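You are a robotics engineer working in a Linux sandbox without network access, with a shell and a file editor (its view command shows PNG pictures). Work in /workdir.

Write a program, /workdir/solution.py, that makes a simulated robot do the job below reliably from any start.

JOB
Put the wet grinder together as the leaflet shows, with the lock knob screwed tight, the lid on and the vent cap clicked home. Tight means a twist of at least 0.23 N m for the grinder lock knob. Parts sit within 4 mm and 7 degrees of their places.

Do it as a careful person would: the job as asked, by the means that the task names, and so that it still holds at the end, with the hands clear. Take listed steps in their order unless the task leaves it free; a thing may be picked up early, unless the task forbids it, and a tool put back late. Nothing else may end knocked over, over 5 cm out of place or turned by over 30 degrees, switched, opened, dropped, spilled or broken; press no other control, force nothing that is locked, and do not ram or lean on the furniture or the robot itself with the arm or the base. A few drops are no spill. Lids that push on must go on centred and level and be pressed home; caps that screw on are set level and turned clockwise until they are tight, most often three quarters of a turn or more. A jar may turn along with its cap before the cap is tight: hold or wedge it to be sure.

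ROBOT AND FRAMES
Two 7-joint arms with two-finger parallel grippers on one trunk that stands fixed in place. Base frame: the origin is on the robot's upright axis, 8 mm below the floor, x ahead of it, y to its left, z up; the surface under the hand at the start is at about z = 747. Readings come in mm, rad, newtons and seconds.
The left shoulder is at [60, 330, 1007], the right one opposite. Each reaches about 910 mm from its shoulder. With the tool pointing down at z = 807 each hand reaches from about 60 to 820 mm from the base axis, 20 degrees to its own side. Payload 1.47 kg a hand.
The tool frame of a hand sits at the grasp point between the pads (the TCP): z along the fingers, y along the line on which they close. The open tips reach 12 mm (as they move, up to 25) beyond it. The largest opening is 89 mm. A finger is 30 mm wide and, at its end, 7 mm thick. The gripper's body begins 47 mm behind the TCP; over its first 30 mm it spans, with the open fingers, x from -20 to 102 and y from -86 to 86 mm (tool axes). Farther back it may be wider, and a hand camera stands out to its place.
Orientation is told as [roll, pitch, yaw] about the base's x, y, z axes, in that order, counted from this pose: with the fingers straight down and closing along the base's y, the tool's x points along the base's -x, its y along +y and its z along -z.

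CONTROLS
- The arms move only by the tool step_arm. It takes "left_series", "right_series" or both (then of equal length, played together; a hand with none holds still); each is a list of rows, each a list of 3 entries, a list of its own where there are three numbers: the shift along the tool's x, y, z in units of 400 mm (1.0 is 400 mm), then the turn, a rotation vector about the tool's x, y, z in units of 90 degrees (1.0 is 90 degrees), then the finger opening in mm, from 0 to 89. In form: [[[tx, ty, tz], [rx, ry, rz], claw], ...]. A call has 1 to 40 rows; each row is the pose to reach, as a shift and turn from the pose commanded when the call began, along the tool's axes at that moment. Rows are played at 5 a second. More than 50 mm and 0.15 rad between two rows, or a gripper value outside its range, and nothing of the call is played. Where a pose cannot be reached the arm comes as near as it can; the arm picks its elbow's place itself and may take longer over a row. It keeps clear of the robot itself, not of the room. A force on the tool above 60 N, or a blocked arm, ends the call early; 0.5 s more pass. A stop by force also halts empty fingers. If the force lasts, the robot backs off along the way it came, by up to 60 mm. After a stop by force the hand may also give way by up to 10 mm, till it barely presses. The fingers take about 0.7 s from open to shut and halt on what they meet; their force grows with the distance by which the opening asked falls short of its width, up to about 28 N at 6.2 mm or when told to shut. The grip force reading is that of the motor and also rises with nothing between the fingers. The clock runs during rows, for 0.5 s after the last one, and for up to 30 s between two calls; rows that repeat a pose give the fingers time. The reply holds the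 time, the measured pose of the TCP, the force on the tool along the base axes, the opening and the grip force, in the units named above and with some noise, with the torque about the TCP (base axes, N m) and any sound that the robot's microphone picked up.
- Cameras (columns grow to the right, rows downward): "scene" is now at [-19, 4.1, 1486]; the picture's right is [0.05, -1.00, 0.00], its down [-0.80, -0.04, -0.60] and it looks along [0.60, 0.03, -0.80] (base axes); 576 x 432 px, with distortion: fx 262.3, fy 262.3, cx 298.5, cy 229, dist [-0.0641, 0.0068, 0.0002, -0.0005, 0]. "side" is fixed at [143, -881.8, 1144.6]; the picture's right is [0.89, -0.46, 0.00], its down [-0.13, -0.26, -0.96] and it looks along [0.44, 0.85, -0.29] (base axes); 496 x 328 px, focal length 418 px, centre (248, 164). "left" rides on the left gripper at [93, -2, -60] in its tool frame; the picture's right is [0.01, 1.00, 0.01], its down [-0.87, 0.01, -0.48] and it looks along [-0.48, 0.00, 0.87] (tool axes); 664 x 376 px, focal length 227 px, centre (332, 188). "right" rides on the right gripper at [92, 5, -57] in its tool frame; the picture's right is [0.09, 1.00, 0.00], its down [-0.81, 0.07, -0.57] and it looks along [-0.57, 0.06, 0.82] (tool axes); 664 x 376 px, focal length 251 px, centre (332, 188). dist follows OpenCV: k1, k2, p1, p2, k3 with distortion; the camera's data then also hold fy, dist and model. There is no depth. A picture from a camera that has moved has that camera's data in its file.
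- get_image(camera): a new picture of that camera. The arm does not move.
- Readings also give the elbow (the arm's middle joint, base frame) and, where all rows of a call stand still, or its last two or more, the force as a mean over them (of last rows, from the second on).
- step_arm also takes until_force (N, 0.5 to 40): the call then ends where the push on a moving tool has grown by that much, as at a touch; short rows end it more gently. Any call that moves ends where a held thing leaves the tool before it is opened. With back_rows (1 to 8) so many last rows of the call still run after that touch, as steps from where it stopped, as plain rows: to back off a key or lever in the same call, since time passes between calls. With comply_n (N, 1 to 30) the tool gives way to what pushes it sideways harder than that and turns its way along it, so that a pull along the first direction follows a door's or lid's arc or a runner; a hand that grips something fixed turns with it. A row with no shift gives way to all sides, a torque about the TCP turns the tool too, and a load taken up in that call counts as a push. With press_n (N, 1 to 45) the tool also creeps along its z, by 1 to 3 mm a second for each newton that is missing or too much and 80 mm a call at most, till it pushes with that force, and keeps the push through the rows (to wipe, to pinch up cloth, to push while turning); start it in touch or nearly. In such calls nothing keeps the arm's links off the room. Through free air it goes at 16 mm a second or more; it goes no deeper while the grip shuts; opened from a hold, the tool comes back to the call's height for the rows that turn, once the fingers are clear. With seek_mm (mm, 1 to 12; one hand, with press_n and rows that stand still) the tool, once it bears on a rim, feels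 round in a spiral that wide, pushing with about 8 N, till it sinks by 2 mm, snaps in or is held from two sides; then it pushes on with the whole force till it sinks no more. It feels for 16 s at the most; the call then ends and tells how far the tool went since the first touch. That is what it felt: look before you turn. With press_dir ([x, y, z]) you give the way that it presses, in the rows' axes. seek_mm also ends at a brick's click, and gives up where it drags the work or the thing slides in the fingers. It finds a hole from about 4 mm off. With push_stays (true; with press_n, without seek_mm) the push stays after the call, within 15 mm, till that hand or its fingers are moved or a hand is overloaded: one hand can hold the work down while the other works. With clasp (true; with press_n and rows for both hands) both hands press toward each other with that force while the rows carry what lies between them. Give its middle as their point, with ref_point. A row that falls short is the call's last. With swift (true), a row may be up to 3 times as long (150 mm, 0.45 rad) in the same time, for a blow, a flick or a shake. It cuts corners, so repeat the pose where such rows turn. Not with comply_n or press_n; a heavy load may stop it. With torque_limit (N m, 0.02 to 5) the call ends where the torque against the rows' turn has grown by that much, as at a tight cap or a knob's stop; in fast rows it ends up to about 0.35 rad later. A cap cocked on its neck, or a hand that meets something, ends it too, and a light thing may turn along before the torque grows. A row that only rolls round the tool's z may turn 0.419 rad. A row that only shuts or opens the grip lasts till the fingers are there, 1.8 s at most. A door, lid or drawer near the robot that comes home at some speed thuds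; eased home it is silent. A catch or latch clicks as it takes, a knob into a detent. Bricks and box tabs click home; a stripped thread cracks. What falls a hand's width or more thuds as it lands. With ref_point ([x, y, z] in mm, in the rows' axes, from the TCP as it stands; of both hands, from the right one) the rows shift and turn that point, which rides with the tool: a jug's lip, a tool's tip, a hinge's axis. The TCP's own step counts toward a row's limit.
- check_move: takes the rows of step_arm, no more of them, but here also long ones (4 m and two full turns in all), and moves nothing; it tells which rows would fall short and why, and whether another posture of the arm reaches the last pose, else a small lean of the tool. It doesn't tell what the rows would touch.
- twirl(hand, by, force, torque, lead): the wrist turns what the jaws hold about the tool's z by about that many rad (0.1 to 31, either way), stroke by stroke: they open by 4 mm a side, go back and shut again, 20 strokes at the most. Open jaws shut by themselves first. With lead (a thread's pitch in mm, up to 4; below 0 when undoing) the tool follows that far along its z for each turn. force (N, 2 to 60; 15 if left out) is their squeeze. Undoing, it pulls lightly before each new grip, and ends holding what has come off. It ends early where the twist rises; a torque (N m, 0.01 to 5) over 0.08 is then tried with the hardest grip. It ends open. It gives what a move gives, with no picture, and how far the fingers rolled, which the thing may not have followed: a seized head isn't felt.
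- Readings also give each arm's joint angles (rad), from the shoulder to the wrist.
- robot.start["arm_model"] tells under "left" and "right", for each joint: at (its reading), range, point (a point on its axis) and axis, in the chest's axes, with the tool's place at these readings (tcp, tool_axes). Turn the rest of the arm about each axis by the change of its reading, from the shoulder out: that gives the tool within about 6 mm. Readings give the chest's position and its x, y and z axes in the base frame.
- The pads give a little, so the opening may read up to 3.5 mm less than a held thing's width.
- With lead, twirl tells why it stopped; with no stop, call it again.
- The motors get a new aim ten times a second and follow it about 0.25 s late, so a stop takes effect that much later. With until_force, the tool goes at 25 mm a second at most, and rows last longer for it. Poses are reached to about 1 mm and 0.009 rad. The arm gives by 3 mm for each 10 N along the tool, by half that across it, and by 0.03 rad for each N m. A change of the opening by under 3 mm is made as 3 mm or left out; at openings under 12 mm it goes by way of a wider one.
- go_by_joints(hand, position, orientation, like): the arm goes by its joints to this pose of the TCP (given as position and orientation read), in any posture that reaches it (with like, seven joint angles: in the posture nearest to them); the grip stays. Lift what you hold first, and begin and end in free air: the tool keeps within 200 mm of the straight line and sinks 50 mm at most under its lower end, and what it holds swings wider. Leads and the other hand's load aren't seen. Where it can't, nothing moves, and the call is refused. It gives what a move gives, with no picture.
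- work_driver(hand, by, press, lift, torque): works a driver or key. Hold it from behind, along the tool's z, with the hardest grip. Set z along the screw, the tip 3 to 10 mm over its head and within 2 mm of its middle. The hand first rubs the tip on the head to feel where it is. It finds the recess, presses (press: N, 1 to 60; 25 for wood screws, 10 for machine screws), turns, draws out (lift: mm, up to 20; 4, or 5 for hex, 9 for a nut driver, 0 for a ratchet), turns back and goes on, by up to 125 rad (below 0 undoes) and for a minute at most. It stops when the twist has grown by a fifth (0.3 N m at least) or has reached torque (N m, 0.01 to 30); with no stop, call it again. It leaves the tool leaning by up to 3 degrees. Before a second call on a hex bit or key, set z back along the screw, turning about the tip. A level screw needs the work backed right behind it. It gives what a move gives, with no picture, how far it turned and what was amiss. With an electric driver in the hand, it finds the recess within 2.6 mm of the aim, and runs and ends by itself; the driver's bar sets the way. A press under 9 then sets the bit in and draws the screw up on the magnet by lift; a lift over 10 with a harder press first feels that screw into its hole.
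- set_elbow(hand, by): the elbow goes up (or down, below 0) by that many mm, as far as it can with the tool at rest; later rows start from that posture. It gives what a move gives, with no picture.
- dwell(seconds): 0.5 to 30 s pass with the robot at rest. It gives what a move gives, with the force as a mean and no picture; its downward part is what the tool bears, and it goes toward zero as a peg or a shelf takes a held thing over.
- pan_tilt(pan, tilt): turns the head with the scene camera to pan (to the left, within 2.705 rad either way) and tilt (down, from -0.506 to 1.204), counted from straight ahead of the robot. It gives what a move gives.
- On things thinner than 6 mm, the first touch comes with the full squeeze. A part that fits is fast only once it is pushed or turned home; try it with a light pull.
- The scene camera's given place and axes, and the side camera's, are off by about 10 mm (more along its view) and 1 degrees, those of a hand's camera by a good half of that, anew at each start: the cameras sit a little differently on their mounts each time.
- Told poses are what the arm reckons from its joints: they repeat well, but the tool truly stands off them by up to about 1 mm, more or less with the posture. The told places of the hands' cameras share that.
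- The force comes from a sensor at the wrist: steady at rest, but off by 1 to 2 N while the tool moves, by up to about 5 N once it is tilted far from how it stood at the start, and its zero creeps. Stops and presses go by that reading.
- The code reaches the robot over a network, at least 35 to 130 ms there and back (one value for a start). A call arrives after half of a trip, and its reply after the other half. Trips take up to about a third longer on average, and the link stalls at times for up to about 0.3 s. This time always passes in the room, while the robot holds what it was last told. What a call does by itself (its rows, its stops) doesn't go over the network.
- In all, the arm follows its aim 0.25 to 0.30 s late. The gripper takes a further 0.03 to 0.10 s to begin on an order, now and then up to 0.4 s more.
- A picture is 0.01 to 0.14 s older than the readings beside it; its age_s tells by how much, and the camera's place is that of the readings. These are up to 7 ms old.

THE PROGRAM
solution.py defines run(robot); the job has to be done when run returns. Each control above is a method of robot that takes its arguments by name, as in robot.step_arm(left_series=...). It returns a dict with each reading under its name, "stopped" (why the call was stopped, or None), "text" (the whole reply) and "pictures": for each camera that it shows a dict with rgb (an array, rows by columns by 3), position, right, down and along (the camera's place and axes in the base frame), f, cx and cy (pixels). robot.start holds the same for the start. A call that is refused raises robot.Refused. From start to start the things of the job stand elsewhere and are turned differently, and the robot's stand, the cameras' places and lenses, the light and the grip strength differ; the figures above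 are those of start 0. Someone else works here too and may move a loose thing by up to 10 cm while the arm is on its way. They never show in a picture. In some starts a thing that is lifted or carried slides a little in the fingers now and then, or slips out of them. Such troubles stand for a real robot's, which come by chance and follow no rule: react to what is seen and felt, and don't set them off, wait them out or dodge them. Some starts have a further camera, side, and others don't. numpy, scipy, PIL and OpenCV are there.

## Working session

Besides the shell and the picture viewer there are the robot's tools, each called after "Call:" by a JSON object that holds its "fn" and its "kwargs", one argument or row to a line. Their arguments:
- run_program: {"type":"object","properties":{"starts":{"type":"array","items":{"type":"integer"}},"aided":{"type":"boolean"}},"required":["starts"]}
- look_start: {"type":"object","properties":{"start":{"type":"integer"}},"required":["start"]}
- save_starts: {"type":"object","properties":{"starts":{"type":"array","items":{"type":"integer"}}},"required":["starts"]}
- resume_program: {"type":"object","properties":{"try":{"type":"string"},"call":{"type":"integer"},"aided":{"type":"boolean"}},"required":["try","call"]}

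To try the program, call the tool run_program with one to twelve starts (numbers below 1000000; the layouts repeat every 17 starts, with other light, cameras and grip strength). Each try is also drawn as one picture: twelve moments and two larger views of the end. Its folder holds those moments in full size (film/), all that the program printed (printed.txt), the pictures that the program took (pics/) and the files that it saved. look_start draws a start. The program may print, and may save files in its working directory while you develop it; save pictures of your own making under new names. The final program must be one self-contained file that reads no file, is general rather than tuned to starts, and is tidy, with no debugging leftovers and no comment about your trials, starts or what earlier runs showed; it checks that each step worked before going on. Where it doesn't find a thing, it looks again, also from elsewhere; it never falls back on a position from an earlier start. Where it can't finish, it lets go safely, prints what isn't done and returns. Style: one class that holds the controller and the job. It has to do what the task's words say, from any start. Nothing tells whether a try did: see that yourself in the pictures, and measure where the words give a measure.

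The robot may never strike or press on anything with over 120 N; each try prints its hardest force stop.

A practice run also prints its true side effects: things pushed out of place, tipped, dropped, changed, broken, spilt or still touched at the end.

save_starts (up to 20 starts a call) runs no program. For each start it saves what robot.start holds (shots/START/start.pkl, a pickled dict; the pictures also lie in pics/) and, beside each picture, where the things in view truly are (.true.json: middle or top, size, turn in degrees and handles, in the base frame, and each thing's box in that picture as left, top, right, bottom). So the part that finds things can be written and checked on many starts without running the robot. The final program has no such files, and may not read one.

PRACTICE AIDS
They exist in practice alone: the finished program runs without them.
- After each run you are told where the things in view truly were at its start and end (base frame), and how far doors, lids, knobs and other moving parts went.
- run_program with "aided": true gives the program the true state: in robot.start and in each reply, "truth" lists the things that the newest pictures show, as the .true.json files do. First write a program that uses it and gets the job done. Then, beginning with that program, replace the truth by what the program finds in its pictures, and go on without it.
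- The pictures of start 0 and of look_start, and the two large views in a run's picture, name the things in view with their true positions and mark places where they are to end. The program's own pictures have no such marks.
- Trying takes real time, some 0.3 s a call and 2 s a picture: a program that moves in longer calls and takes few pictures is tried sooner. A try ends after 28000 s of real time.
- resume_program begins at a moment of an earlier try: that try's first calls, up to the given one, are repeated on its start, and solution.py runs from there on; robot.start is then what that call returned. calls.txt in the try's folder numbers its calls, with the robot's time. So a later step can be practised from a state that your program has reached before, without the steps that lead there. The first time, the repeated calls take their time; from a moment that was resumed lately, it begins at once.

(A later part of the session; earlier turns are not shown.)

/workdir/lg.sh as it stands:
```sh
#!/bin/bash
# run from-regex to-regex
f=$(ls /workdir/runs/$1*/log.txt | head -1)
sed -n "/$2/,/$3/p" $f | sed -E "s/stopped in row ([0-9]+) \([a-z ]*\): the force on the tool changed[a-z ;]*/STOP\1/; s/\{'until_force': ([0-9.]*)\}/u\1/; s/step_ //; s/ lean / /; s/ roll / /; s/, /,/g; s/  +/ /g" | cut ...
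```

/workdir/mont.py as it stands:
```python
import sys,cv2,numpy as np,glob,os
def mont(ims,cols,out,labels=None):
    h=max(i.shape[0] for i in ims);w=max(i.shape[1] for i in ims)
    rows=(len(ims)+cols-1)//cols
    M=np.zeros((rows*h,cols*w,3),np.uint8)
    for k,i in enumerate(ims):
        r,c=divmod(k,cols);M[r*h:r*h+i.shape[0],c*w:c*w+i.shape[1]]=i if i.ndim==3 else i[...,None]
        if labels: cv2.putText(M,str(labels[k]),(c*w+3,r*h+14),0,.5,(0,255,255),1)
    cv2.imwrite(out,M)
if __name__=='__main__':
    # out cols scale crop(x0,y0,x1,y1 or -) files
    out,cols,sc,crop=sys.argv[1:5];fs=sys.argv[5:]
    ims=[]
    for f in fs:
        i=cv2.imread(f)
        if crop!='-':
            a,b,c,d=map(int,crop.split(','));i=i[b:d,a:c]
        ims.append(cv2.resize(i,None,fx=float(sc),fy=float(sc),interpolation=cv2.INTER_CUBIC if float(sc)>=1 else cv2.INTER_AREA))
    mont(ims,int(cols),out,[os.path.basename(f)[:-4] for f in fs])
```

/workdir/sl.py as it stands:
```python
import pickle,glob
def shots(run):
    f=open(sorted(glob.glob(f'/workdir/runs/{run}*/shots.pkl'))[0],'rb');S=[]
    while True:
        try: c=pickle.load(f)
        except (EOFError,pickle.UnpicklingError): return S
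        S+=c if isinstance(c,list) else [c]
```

```bash
cd /workdir; sed -i 's#f=$(ls /workdir/runs/$1\*/log.txt | head -1)#f=/workdir/runs/$1/log.txt; [ -f $f ] || f=$(ls /workdir/runs/$1*/log.txt | head -1)#' lg.sh; sed -i "s#sorted(glob.glob(f'/workdir/runs/{run}\*/shots.pkl'))\[0\]#(glob.glob(f'/workdir/runs/{run}/shots.pkl')+sorted(glob.glob(f'/workdir/runs/{run}*/shots.pkl')))[0]#" sl.py;  ./lg.sh 017_start1 'seal hover' 'xxxx' 140 | head -18; python3 - <<'E'
from sl import shots
from mont import mont
import cv2
ims=[]
for r in ('017_start1','017_start2'):
    S=shots(r)
    for c in S:
        if c['tag'] in('fail','seal hover'):
            t=[t for t in c['truth'] if 'seal' in t['name']]
            if t and abs(c['position'][1])<300: print(r,c['tag'],t[0]['centre'],t[0]['tilt'],t[0]['size']);ims.append(cv2.resize(c['rgb'][190:376,240:420,::-1],None,fx=2.2,fy=2.2,interpolation=2))
mont(ims,4,'v/a.png')
E
for s in 7 10; do ./lg.sh 017_start$s 'seal hover' 'seal lowered' 140 | sed -E 's/\] \[[-0-9.,]*\] o.*/]/' | sed -n '6,16p'; done
```

```text
## 43 shot 16 seal hover [([750.0,-19.0,1001.0],[-0.5,0.1,239.6],-60.0,0)]
 believed [ 750.2 -19.2 1001.5]
44 58.0 r [ 744.5 -18.7 1011.1] az -3 38 0 F [0.5,-0.5,0.0] [0.06,0.09,0.06] o 32.4 26.0 u3 
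45 59.6 r [ 744.3 -18.8 1004.6] az -3 38 0 F [0.3,-0.6,0.1] [0.08,0.06,0.08] o 32.4 25.8 u3 
46 62.4 r [744.6 -18.8 953.7] az -3 38 0 F [0.4,-0.3,0.0] [0.05,0.05,0.05] o 35.2 27.6 u3 
47 64.2 r [744.9 -18.8 949. ] az -3 38 -0 F [0.0,-0.8,2.8] [0.06,0.09,0.09] o 35.2 28.1 u3 
48 65.3 r [744.9 -18.8 949. ] az -3 38 0 F [1.0,-0.2,0.9] [0.06,0.02,0.05] o 35.2 27.7 u3 STOP3
49 66.1 r [744.9 -18.8 949. ] az -3 38 -0 F [-0.2,-1.0,3.1] [0.04,0.09,0.09] o 35.2 27.8 u14 
50 66.9 r [744.9 -18.8 949. ] az -3 38 -0 F [-1.3,-1.6,5.0] [0.03,0.11,0.09] o 35.2 27.9 u14 
51 67.7 r [744.7 -18.8 948.9] az -3 38 -0 F [-0.1,-1.5,7.2] [0.01,0.06,0.07] o 35.2 28.0 u14 
52 68.5 r [744.7 -18.8 948.9] az -3 38 -0 F [-3.6,-2.7,9.6] [-0.01,0.09,0.08] o 35.2 27.7 u14 
53 69.4 r [744.6 -18.9 948.8] az -3 39 -0 F [-1.7,-2.0,11.7] [0.0,0.05,0.06] o 35.2 27.5 u14 
54 70.2 r [744.5 -19. 948.8] az -3 39 -0 F [-2.8,-2.5,14.5] [-0.01,0.05,0.06] o 35.2 28.1 u14 
55 71.0 r [744.4 -19. 948.7] az -3 39 -1 F [0.0,-1.2,15.5] [0.05,-0.03,0.06] o 35.2 27.8 u14 
56 71.8 r [744.4 -19.1 948.5] az -3 39 -1 F [-1.4,-1.7,17.8] [0.02,0.01,0.04] o 35.2 28.1 u14 
57 73.0 r [744.9 -18.8 948.6] az -3 38 -0 F [3.6,0.4,0.4] [0.1,-0.02,0.07] o 35.2 27.9 
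58 74.7 r [745. -18.8 948.6] az -3 38 0 F [0.9,-0.1,-3.1] [0.07,0.09,0.08] o 35.2 28.5 u6 
59 76.1 r [745. -18.8 948.6] az -3 38 -0 F [-0.7,-0.9,2.2] [0.04,0.14,0.09] o 35.2 27.9 u3 
017_start1 seal hover [750.0, -19.0, 1001.0] 0 [35.0, 35.0, 12.0]
017_start1 fail [750.0, -20.0, 925.0] 0 [35.0, 35.0, 12.0]
017_start2 seal hover [615.0, 70.0, 986.0] 0 [34.0, 34.0, 11.0]
017_start2 fail [614.0, 72.0, 902.0] 0 [34.0, 34.0, 11.0]
49 64.7 r [ 601.6 -129.9 954.6] az 19 40 -0 F [-0.5,-0.4,-2.2]
50 65.5 r [ 601.7 -129.9 954.6] az 19 40 0 F [0.3,0.5,-0.3]
51 66.2 r [ 601.6 -129.8 954.5] az 19 40 0 F [-1.3,-0.1,2.3]
52 67.0 r [ 601.7 -129.5 953.1] az 19 40 -0 F [-2.4,-0.5,4.0]
53 67.8 r [ 602. -128.9 951.5] az 19 40 0 F [-4.2,-1.5,7.9]
54 68.8 r [ 601.7 -128.8 946.9] az 19 41 -0 F [-1.5,-0.1,7.9]
55 69.7 r [ 601.9 -129.2 938.6] az 19 41 -0 F [-1.2,0.2,8.3]
56 70.9 r [ 601.8 -128.9 925.6] az 19 41 0 F [-1.9,-1.2,7.9]
57 72.1 r [ 601.6 -129.2 913.8] az 19 41 -0 F [-1.5,0.1,7.9]
58 73.2 r [ 601.6 -129. 902.8] az 19 41 -0 F [-0.7,-0.3,8.4]
59 74.2 r [ 601.6 -128.9 894.5] az 19 41 0 F [-1.3,-1.0,8.0]
49 65.6 r [582.1 127.7 956.2] az 48 45 -0 F [1.3,1.7,0.7]
50 66.4 r [582. 127.4 956.2] az 48 45 -0 F [1.2,2.1,2.0]
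51 67.2 r [581.6 128. 955.3] az 48 45 -0 F [0.1,1.2,4.6]
52 68.0 r [581.6 128.1 955. ] az 48 46 -0 F [-1.1,1.1,7.4]
53 68.8 r [581.7 128.5 954.8] az 48 46 -0 F [-2.3,0.3,10.6]
54 69.7 r [581.5 128.6 954.6] az 48 46 -0 F [-1.7,-0.1,13.3]
55 70.5 r [581.4 128.7 954.4] az 48 46 -0 F [-2.8,-1.4,16.2]
56 71.3 r [581.1 128.9 954.1] az 48 46 -0 F [-3.2,-1.8,17.3]
57 72.5 r [580.9 129. 953.2] az 48 45 -0 F [2.0,3.4,0.3]
58 73.3 r [580.8 128.9 953.2] az 48 45 -0 F [1.7,3.1,1.4]
59 74.4 r [580.8 128.8 949.1] az 48 45 -0 F [2.2,2.8,-2.1]
```

View /workdir/v/a.png

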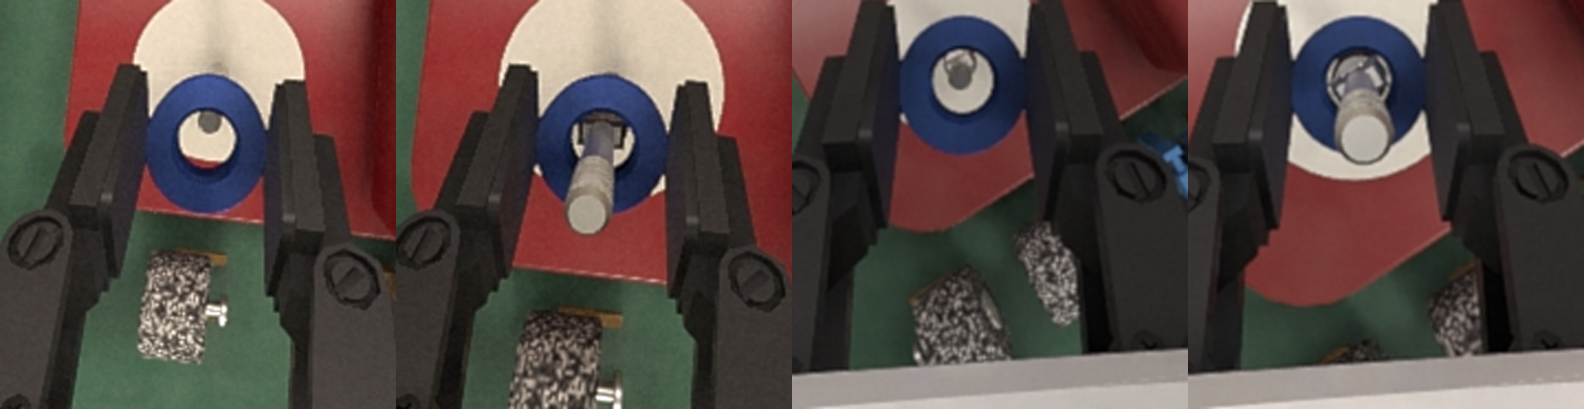

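```bash
cd /workdir && ls && wc -l src/*.py dev.py && cat src/a_geometry.py
```

```text
__pycache__
ba.py
build.py
core.py
dev.py
geo.py
k2.py
kin.py
lg.sh
mont.py
off.py
pics
rect.py
runs
shots
sl.py
solution.py
src
start0
sv.py
t1.py
tplan.py
tr.py
truthlib.py
v
xlib.py
  236 src/a_geometry.py
  198 src/c_arm.py
  281 src/e_job.py
   68 dev.py
  783 total
"""Puts a wet grinder together with two arms and their hand cameras.

Lengths are in mm, angles in degrees, forces in N, and poses are 4 x 4 matrices.
Sizes of the grinder are nominal: they are multiplied by a scale that is measured.
The grinder's frame has its origin where the shaft's axis meets the work board,
x away from its front, y away from the motor tower and z up. A part's frame sits
in the middle of its bounding box, with z up as it is mounted.
"""
import itertools
from functools import lru_cache
from types import SimpleNamespace as Record

import cv2
import numpy as np
from scipy.optimize import least_squares
from scipy.spatial.transform import Rotation

HANDS = ("left", "right")
UP = np.array([0.0, 0.0, 1.0])
WIDE_OPEN = 89.0

TABLE, DECK, TOWER_TOP, SOCKET_TOP = -11.3, 51.0, 126.0, 134.0
ROUND_TOP, FLATS_TOP, RIM_TOP, SHAFT_TOP = 152.0, 163.0, 171.3, 218.0
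SOCKET_Y = -145.5

# half: half sizes; seat: height of the mounted part's middle; hover: height from which
# it is lowered; gates: heights at which it enters something; fall: how far it may slide
# down by itself; lean: the best lean of the hand; dip: how deep the fingertips reach.
KINDS = {
    "seal": Record(half=(16.9, 16.9, 5.65), seat=56.8, hover=240, gates=(223.6, 168.6), fall=70, lean=38, dip=-4.0, spare=14, slack=95),
    "coupling": Record(half=(23.5, 23.5, 8.5), seat=71.0, hover=243, gates=(226.5, 171.5), fall=60, lean=38, dip=-6.5, spare=14, slack=75),
    "drum": Record(half=(88.4, 88.4, 46.1), seat=125.3, hover=280, gates=(264.1, 209.1), fall=0, lean=32, dip=-8.0, spare=14, slack=8),
    "bush": Record(half=(20.7, 20.7, 5.65), seat=104.0, hover=240, gates=(223.6, 155.0), fall=35, lean=35, dip=-4.0, spare=14, slack=35),
    "holder": Record(half=(27.7, 27.7, 27.3), seat=136.9, hover=262, gates=(245.3, 200.0, 176.0, 145.0), fall=0, lean=30, dip=0.0, spare=14, slack=3),
    "stone": Record(half=(27.2, 31.0, 31.0), seat=129.2, hover=218, gates=(171.5,), fall=18, lean=5, dip=-9.0, spare=14, slack=20),
    "wiper": Record(half=(30.0, 5.65, 31.5), seat=132.6, hover=219, gates=(184.0,), fall=24, lean=15, dip=8.0, spare=8, slack=25),
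    "keeper": Record(half=(27.2, 27.2, 5.2), seat=169.2, hover=240, gates=(223.2,), fall=0, lean=30, dip=-3.7, spare=14, slack=3),
    "spring": Record(half=(8.5, 8.5, 10.35), seat=184.7, hover=245, gates=(228.4,), fall=0, lean=28, dip=-7.0, spare=14, slack=3),
    "collar": Record(half=(13.1, 13.1, 5.2), seat=200.3, hover=240, gates=(223.2,), fall=0, lean=26, dip=-3.7, spare=14, slack=3),
    "knob": Record(half=(16.9, 16.9, 12.2), seat=217.7, hover=247, gates=(230.2,), fall=0, lean=28, dip=-8.0, spare=14, slack=8),
    "lid": Record(half=(91.0, 91.0, 21.6), seat=185.0, hover=262, gates=(222.0, 190.0), fall=0, lean=32, dip=9.0, spare=14, slack=2.5),
    "vent": Record(half=(23.5, 23.5, 7.5), seat=137.2, hover=160, gates=(141.5,), fall=0, lean=15, dip=-3.0, spare=14, slack=3),
}


def pose(rotation=np.eye(3), position=(0, 0, 0)):
    matrix = np.eye(4)
    matrix[:3, :3], matrix[:3, 3] = rotation, position
    return matrix


def shift(x=0.0, y=0.0, z=0.0):
    return pose(position=(x, y, z))


def turn(axis, angle):
    return pose(Rotation.from_euler(axis, angle, degrees=True).as_matrix())


def about(axis, angle):
    """A turn about an upright axis."""
    return shift(*axis[:2]) @ turn("z", angle) @ shift(*-axis[:2])


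def inverse(frame):
    return pose(frame[:3, :3].T, -frame[:3, :3].T @ frame[:3, 3])


def apply(frames, points):
    """Points of one frame, or of each of a stack of frames, in the outer frame."""
    return points @ np.swapaxes(frames[..., :3, :3], -1, -2) + frames[..., None, :3, 3]


def unit(vectors):
    return vectors / np.maximum(np.linalg.norm(vectors, axis=-1, keepdims=True), 1e-9)


def angle_between(a, b):
    return np.degrees(np.arccos(np.clip(unit(a) @ unit(b), -1, 1)))


def distance(a, b):
    return np.linalg.norm(a[:3, 3] - b[:3, 3])


def heading(frame):
    return np.degrees(np.arctan2(frame[1, 0], frame[0, 0]))


def attitude(azimuth, lean):
    """A hand that points down, its camera toward the azimuth and its wrist leaning back."""
    return turn("z", azimuth) @ turn("y", -lean) @ turn("x", 180)


def circle(radius, z, count):
    angles = (np.arange(count) + 0.5) * 2 * np.pi / count
    return np.c_[radius * np.cos(angles), radius * np.sin(angles), np.full(count, z)]


def box_points(low, high, spacing):
    axes = [np.linspace(a, b, int(np.ceil(abs(b - a) / spacing)) + 1) for a, b in zip(low, high)]
    grid = np.stack(np.meshgrid(*axes), -1).reshape(-1, 3)
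    return grid[(np.isclose(grid, low) | np.isclose(grid, high)).any(1)]


def tip_reach(opening):
    """How far the fingertips stand beyond the tool's origin."""
    return np.sqrt(54.9 ** 2 - (opening / 2 - 9) ** 2) - 29.9


@lru_cache(maxsize=None)
def hand_points(opening):
    """Points on the skin of a hand with its camera, in the tool's frame."""
    y, z = opening / 2, tip_reach(opening)
    knuckle = np.array([0, y + 51 - opening * 0.11, z - 66 - opening * 0.18])
    link = np.linspace((0, y + 15, z - 43), knuckle, 9)
    finger = np.vstack([
        box_points((-15, y, z - 50), (15, y + 7, z), 5.1),
        box_points((-8, y + 7, z - 38), (8, y + 13, z - 13), 6.3),
        box_points((-15, y + 8, z - 56), (15, y + 18, z - 38), 7.6),
        link + (10, 0, 0), link, link - (10, 0, 0)])
    body = box_points((-1, -52, -150), (1, 52, -45), 8)
    body = np.vstack([body * (k, 1, 1) for k in (1, 0.6, 0.2)])
    body = body[(abs(body[:, 0]) == 1) | (body[:, 2] == -45) | (abs(body[:, 1]) == 52)]
    taper = (-45 - body[:, 2]) / 105
    body[:, 0] *= np.where(body[:, 0] > 0, 30 + 8 * taper, 20 + 18 * taper)
    camera = apply(shift(93, 0, -78) @ turn("y", -32), box_points((-19, -20, -17), (19, 20, 17), 8))
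    strut = np.vstack([np.linspace((38, k, -113), (82, k, -86), 9) for k in (-7, 0, 7)])
    back = box_points((-58, -17, -118), (-30, 17, -80), 8)
    return np.vstack([finger, finger * (1, -1, 1), body, camera, strut, back]).astype(np.float32)


def prism(frame, half_x, half_y, top, corner=0.0, wall=None):
    """An upright obstacle with a rounded rectangle as its plan, hollow if it has a wall."""
    angle = np.radians(heading(frame))
    axes = np.array([[np.cos(angle), -np.sin(angle)], [np.sin(angle), np.cos(angle)]])
    return Record(middle=frame[:2, 3].copy(), axes=axes, half=np.array([half_x, half_y]),
                  top=top, corner=corner, wall=wall)


def gaps(points, solids, most=60.0):
    """Each point's distance from the nearest solid, negative inside it."""
    flat = points.reshape(-1, 3)
    result = np.full(len(flat), most)
    for solid in solids:
        near = np.flatnonzero(flat[:, 2] < solid.top + most)
        plan = abs((flat[near, :2] - solid.middle) @ solid.axes) - solid.half
        close = np.maximum(plan[:, 0], plan[:, 1]) < most
        near, (u, v) = near[close], plan[close].T + solid.corner
        side = np.hypot(np.maximum(u, 0), np.maximum(v, 0)) + np.minimum(np.maximum(u, v), 0) - solid.corner
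        if solid.wall:
            side = abs(side + solid.wall / 2) - solid.wall / 2
        above = flat[near, 2] - solid.top
        gap = np.hypot(np.maximum(side, 0), np.maximum(above, 0)) + np.minimum(np.maximum(side, above), 0)
        result[near] = np.minimum(result[near], gap)
    return result.reshape(points.shape[:-1])


def forward(arm, joints):
    """Tool poses, joint points and joint axes for rows of joint angles."""
    count = len(joints)
    rotation, offset = np.tile(np.eye(3), (count, 1, 1)), np.zeros((count, 3))
    points, axes = [], []
    for point, axis, angles in zip(arm.points, arm.axes, (joints - arm.at).T):
        points.append(rotation @ point + offset)
        axes.append(rotation @ axis)
        cross, angles = np.cross(np.eye(3), axis), angles[:, None, None]
        rotation = rotation @ (np.eye(3) + np.sin(angles) * cross + (1 - np.cos(angles)) * (cross @ cross))
        offset = points[-1] - rotation @ point
    frames = np.tile(np.eye(4), (count, 1, 1))
    frames[:, :3, :3], frames[:, :3, 3] = rotation, offset
    return frames @ arm.tool, np.stack(points, 1), np.stack(axes, 1)


def postures(arm, goals):
    """Elbow-up joint angles for tool poses, and whether each pose is well within reach."""
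    goals = np.reshape(goals, (-1, 4, 4))
    flange = goals[:, :3, 3] - 247 * goals[:, :3, 2] - arm.points[0]
    bearing = np.arctan2(flange[:, 1], flange[:, 0])
    roll = (bearing - np.arctan2(goals[:, 0, 1], -goals[:, 1, 1]) + np.pi) % (2 * np.pi) - np.pi
    joints = np.tile([0, 0, 0, 1.9, 0, 0.9, 0], (len(goals), 1))
    joints[:, [0, 6]] = np.sign(arm.axes[0, 2]) * np.c_[bearing, roll]
    low, high = arm.limits[:, 0] + (0.2, 0.2, 0.2, 0.45, 0.2, 0.2, 0.2), arm.limits[:, 1] - 0.2
    relax = np.array([0.04, 0, 0.4, 0, 0.12, 0, 0.03])
    for step in range(34):
        frames, points, axes = forward(arm, joints)
        twist = Rotation.from_matrix(goals[:, :3, :3] @ frames[:, :3, :3].transpose(0, 2, 1))
        error = np.c_[(goals[:, :3, 3] - frames[:, :3, 3]) / 300, twist.as_rotvec()]
        columns = np.concatenate([np.cross(axes, frames[:, None, :3, 3] - points) / 300, axes], 2)
        jacobian = columns.transpose(0, 2, 1)
        drift = -relax * joints * (step < 24)
        wanted = error[..., None] - jacobian @ drift[..., None]
        change = drift + (columns @ np.linalg.solve(jacobian @ columns + 0.002 * np.eye(6), wanted))[..., 0]
        joints = np.clip(joints + change / np.maximum(1, abs(change).max(1, keepdims=True) / 0.4), low, high)
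    return joints, np.linalg.norm(error, axis=1) < 0.002


def symmetries(kind):
    """The turns that leave a part as it was."""
    if kind == "wiper":
        return np.array([pose()])
    if kind == "holder":
        return np.array([pose(), turn("z", 180)])
    if kind == "stone":
        return np.array([turn("x", angle) for angle in range(-180, 180, 6)])
    return np.array([turn("z", angle) for angle in range(-180, 180, 15)])


def grasps(kind, scale):
    """Ways to hold a part: the tool's pose in the part's frame, the width and a cost."""
    spec = KINDS[kind]
    width = {"drum": 22.0, "lid": 51.0}.get(kind, 2 * spec.half[1]) * scale
    sides = {"holder": ((0, 0), (90, 0)),
             "stone": ((0, -2), (0, 5), (180, -6), (180, -14)),
             "wiper": ((0, -4), (0, -14), (180, -6), (180, -16))}.get(kind, ((0, 0),))
    leans = sorted({spec.lean, *range(-30, 65, 5)})
    rise = min(5.0, 0.22 * (spec.half[2] - spec.dip))
    found = []
    for (azimuth, along), lean in itertools.product(sides, leans):
        sign = 1 if lean >= 0 else -1
        behind = sign * min(15.0, rise / max(np.tan(np.radians(abs(lean))), 1e-6))
        corner = shift(along * scale, 0, spec.dip * scale) @ turn("z", azimuth) @ shift(-behind)
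        tool = corner @ attitude(0, lean) @ shift(sign * 15, 0, -tip_reach(width))
        found.append(Record(tool=tool, width=width, lean=lean, side=azimuth,
                            cost=((lean - spec.lean) / 15) ** 2 + abs(along + 4) / 20))
    return found


def mismatch(kind, a, b):
    """How far two poses of a part differ, counting a degree as half a millimetre."""
    axes = {"stone": [0], "wiper": [0, 2], "holder": [0, 2]}.get(kind, [2])
    return max(distance(a, b), *(angle_between(a[:3, k], b[:3, k]) / 2 for k in axes))


class Setback(Exception):
    """A step did not work."""
```

```bash
cd /workdir && cat src/c_arm.py
```

```text
class Assembler:
    """The controller of the two arms, and the job."""

    def __init__(self, robot):
        self.robot = robot
        self.state = dict(robot.start)
        self.arms = {hand: self.read_arm(hand) for hand in HANDS}
        self.scale = 1.03
        self.base = None
        self.parts = []
        self.heard = ""

    # Readings and plain moves

    def read_arm(self, hand):
        model, chest = self.state["arm_model"][hand], np.array(self.state["chest position"])
        axes = Rotation.from_matrix(np.array(model["tool_axes"]).T).as_matrix()
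        side = 1 if hand == "left" else -1
        return Record(name=hand, at=np.array(model["at"]), limits=np.array(model["range"]),
                      points=model["point"] + chest, axes=unit(np.array(model["axis"])),
                      tool=pose(axes, model["tcp"] + chest), aim=self.tool(hand), claw=WIDE_OPEN,
                      rest=shift(370, side * 440, 1080) @ attitude(side * 15, 25), side=side,
                      held=None, hold=None, bias=np.zeros(3))

    def tool(self, hand):
        angles = Rotation.from_euler("xyz", self.state[hand + "_orientation"])
        return pose(angles.as_matrix() @ np.diag([-1.0, 1.0, -1.0]), self.state[hand + "_position"])

    def reading(self, arm, name):
        return np.array(self.state[f"{arm.name}_{name}"], float)

    def call(self, control, **arguments):
        reply = getattr(self.robot, control)(**arguments)
        self.state.update(reply)
        self.heard += str(reply.get("heard", ""))
        return reply

    def check_load(self, arm):
        if arm.held and self.reading(arm, "opening") < arm.width - 6:
            part, arm.held = arm.held, None
            raise Setback(f"the {part.kind} slipped out of the fingers")

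    def follow(self, arm, poses, **stops):
        """Plays tool poses as rows. Tells whether they were played to the end."""
        steps = inverse(arm.aim) @ np.array(poses)
        twists = Rotation.from_matrix(steps[:, :3, :3]).as_rotvec(degrees=True)
        rows = [[(way / 400).tolist(), (twist / 90).tolist(), arm.claw] for way, twist in zip(steps[:, :3, 3], twists)]
        reply = self.call("step_arm", **{arm.name + "_series": rows}, **stops)
        played = not reply["stopped"] and "out of reach" not in reply["text"]
        arm.aim = poses[-1] if played else self.tool(arm.name)
        self.check_load(arm)
        return played

    def glide(self, arm, goal, speed=150.0, claw=None, wait=0, **stops):
        """Moves the tool along a straight line. Tells whether it got to its end."""
        arm.claw = arm.claw if claw is None else float(np.clip(claw, 0, WIDE_OPEN))
        step = inverse(arm.aim) @ goal
        way, twist = step[:3, 3], Rotation.from_matrix(step[:3, :3]).as_rotvec()
        count = int(np.clip(np.ceil(max(5 * np.linalg.norm(way) / speed, np.linalg.norm(twist) / 0.12)), 1, 40 - wait))
        shares = np.minimum(np.arange(1, count + wait + 1) / count, 1)
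        poses = [arm.aim @ pose(Rotation.from_rotvec(twist * k).as_matrix(), way * k) for k in shares]
        return self.follow(arm, poses, **stops)

    def orbit(self, arm, axis, angle, sink=0.0, wait=0, **stops):
        """Turns the tool about an upright axis while it sinks."""
        shares = np.linspace(0, 1, int(np.ceil(abs(angle) / 8 + 0.01)) + 1)[1:]
        poses = [shift(z=-sink * k) @ about(axis, angle * k) @ arm.aim for k in [*shares] + [1] * wait]
        return self.follow(arm, poses, **stops)

    def nudge(self, arm, way, **options):
        return self.glide(arm, shift(*way) @ arm.aim, **options)

    def grip(self, arm, opening):
        self.glide(arm, arm.aim, claw=opening, wait=2)
        return float(self.reading(arm, "opening"))

    def feel(self, arm):
        """The force on the tool at rest."""
        self.glide(arm, arm.aim, wait=1)
        return self.reading(arm, "ft_force")

    # The room

    def place(self, x=0.0, y=0.0, z=0.0):
        """A frame at nominal coordinates of the grinder."""
        return self.base @ shift(x * self.scale, y * self.scale, z * self.scale)

    def level(self, height):
        return self.base[2, 3] + height * self.scale

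    def skin(self, kind):
        """Points on the outside of a part, in its frame."""
        half = np.array(KINDS[kind].half) * self.scale
        if kind in ("wiper", "holder"):
            return box_points(-half, half, 12)
        if kind == "stone":
            rings = [circle(half[1], -half[0], 24), circle(half[1], 15 * self.scale, 24), circle(9, half[0], 8)]
            return apply(turn("y", 90), np.vstack(rings))
        radii = np.arange(half[0], 0, -14)
        return np.vstack([circle(r, z, int(r / 2) + 8) for r in radii for z in (-half[2], half[2])])

    def solids(self, without=None):
        """Upright prisms round the table, the grinder, the leaflet and the parts."""
        fixed = [(-81, -35, 900, 1500, TABLE, 0), (-81, -35.4, 196.5, 374.5, 0, 0),
                 (0, -46.9, 94, 145.5, DECK, 25), (-3, SOCKET_Y, 79, 41, TOWER_TOP, 8),
                 (0, SOCKET_Y, 21.3, 21.3, SOCKET_TOP, 21.3), (0, 0, 7.5, 7.5, FLATS_TOP, 7.5),
                 (0, 0, 3.8, 3.8, SHAFT_TOP, 3.8), (-161, -130.5, 28, 9, 13, 0), (-161, -84, 28, 9, 13, 0),
                 (-159, 4, 24, 18, 7, 0), (-159, 101, 24, 18, 7, 0),
                 (240, -25, 105, 230, 70, 0), (260, -25, 85, 230, 160, 0), (285, -25, 60, 230, 260, 0)]
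        s = self.scale
        found = [prism(self.place(x, y), a * s, b * s, self.level(top), r * s) for x, y, a, b, top, r in fixed]
        for part in self.parts:
            if part is without or part.pose is None or any(arm.held is part for arm in self.arms.values()):
                continue
            points = apply(part.pose, self.skin(part.kind))
            flattest = part.pose[:3, np.argmin(abs(part.pose[2, :3]) + (0, 0.1, 0.1))]
            frame = shift(*part.pose[:3, 3]) @ turn("z", np.degrees(np.arctan2(flattest[1], flattest[0])))
            a, b, _ = abs(apply(inverse(frame), points)).max(0)
            round_plan = part.kind not in ("wiper", "holder", "stone") and abs(part.pose[2, 2]) > 0.7
            wall = 4.0 if part.kind == "drum" and part.pose[2, 2] > 0.99 else None
            found.append(prism(frame, a, b, points[:, 2].max(), min(a, b) if round_plan else 0, wall))
        return found

    def clearance(self, tools, opening, solids, load=None):
        """How far the hand, with its load, stays from the solids at each of these poses."""
        points = hand_points(round(opening))
        points = points if load is None else np.vstack([points, load])
        return gaps(apply(np.reshape(tools, (-1, 4, 4)), points), solids, 30.0).min(1)

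    def link_clearance(self, arm, joints, solids):
        """How far the wrist and the forearm stay from the solids and from the arm's own foot."""
        tools, points, _ = forward(arm, joints)
        spine = [tools[:, :3, 3] - 190 * tools[:, :3, 2], tools[:, :3, 3] - 250 * tools[:, :3, 2],
                 points[:, 5], (points[:, 5] + points[:, 3]) / 2, points[:, 3]]
        foot = prism(shift(*arm.points[0]), 85, 85, arm.points[0, 2] + 60, 85)
        room = gaps(np.stack(spine, 1), solids, 90.0) - (45, 50, 55, 55, 60)
        own = gaps(np.stack(spine[:3], 1), [foot], 90.0) - 55
        return np.minimum(room.min(1), own.min(1))

    def strain(self, arm, tools, solids):
        """A cost of each tool pose for the arm: infinite where it can't take it."""
        joints, reached = postures(arm, tools)
        cost = (joints ** 2) @ (0, 0, 0.5, 0, 0.15, 0, 0.06) + 4 * np.maximum(0, 1.0 - joints[:, 3]) ** 2
        cost += 10 * np.maximum(0, joints[:, 3] - 2.6) ** 2 + 2 * np.maximum(0, 0.3 - abs(joints[:, 5]))
        return np.where(reached & (self.link_clearance(arm, joints, solids) > 10), cost, np.inf)

    def travel(self, arm, goal):
        """Takes the hand through free air to a pose, over whatever stands between."""
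        for other in self.arms.values():
            if other is not arm and distance(other.aim, other.rest) > 30 and goal is not arm.rest:
                self.travel(other, other.rest)
        solids = self.solids()
        load = apply(arm.hold, self.skin(arm.held.kind)) if arm.held else None
        stops = [arm.aim, goal, arm.rest]
        for end, height in itertools.product((arm.aim, goal), (110, 170, 230, 290, 350)):
            if self.level(height) > end[2, 3] + 10:
                stops.append(shift(z=self.level(height) - end[2, 3]) @ end)
        for y, height in itertools.product((40, 240), (290, 370)):
            stops.append(shift(450, arm.side * y, self.level(height)) @ attitude(-arm.side * 15, 30))
        joints, reached = postures(arm, stops)
        joints[0], reached[0] = self.reading(arm, "joint angles"), True
        room = self.clearance(stops, arm.claw, solids, load)

        @lru_cache(maxsize=None)
        def free(a, b):
            path = np.linspace(joints[a], joints[b], 8 + int(distance(stops[a], stops[b]) / 15
                                                              + 6 * abs(joints[a] - joints[b]).max()))
            tools = forward(arm, path)[0]
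            spots = tools[:, :3, 3]
            from_ends = [room[k] - 2 + 0.15 * np.linalg.norm(spots - stops[k][:3, 3], axis=1) for k in (a, b)]
            straight = np.linspace(spots[0], spots[-1], len(spots))
            return (np.linalg.norm(spots - straight, axis=1).max() < 150
                    and spots[:, 2].min() > straight[:, 2].min() - 35
                    and self.link_clearance(arm, path, solids).min() > 0
                    and (self.clearance(tools, arm.claw, solids, load) >= np.minimum(np.min(from_ends, 0), 22)).all())

        def length(route):
            return sum(0.6 + abs(joints[a] - joints[b]).max() + distance(stops[a], stops[b]) / 200
                       for a, b in itertools.pairwise(route))

        between = [k for k in range(2, len(stops)) if reached[k] and room[k] > 22]
        routes = [(0, *middle, 1) for count in range(4) for middle in itertools.permutations(between, count)]
        route = next((r for r in sorted(routes, key=length) if all(free(*leg) for leg in itertools.pairwise(r))), None)
        if route is None or not reached[1]:
            raise Setback(f"the {arm.name} hand has no free way")
        for k in route[1:]:
            self.swing(arm, stops[k], joints[k])

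    def swing(self, arm, goal, joints):
        angles = Rotation.from_matrix(goal[:3, :3] @ np.diag([-1.0, 1.0, -1.0])).as_euler("xyz")
        reply = self.call("go_by_joints", hand=arm.name, position=goal[:3, 3].tolist(),
                          orientation=angles.tolist(), like=joints.tolist())
        arm.aim = self.tool(arm.name) if reply["stopped"] else goal
        self.check_load(arm)
        if reply["stopped"]:
            raise Setback(f"the {arm.name} hand was stopped on its way")
```

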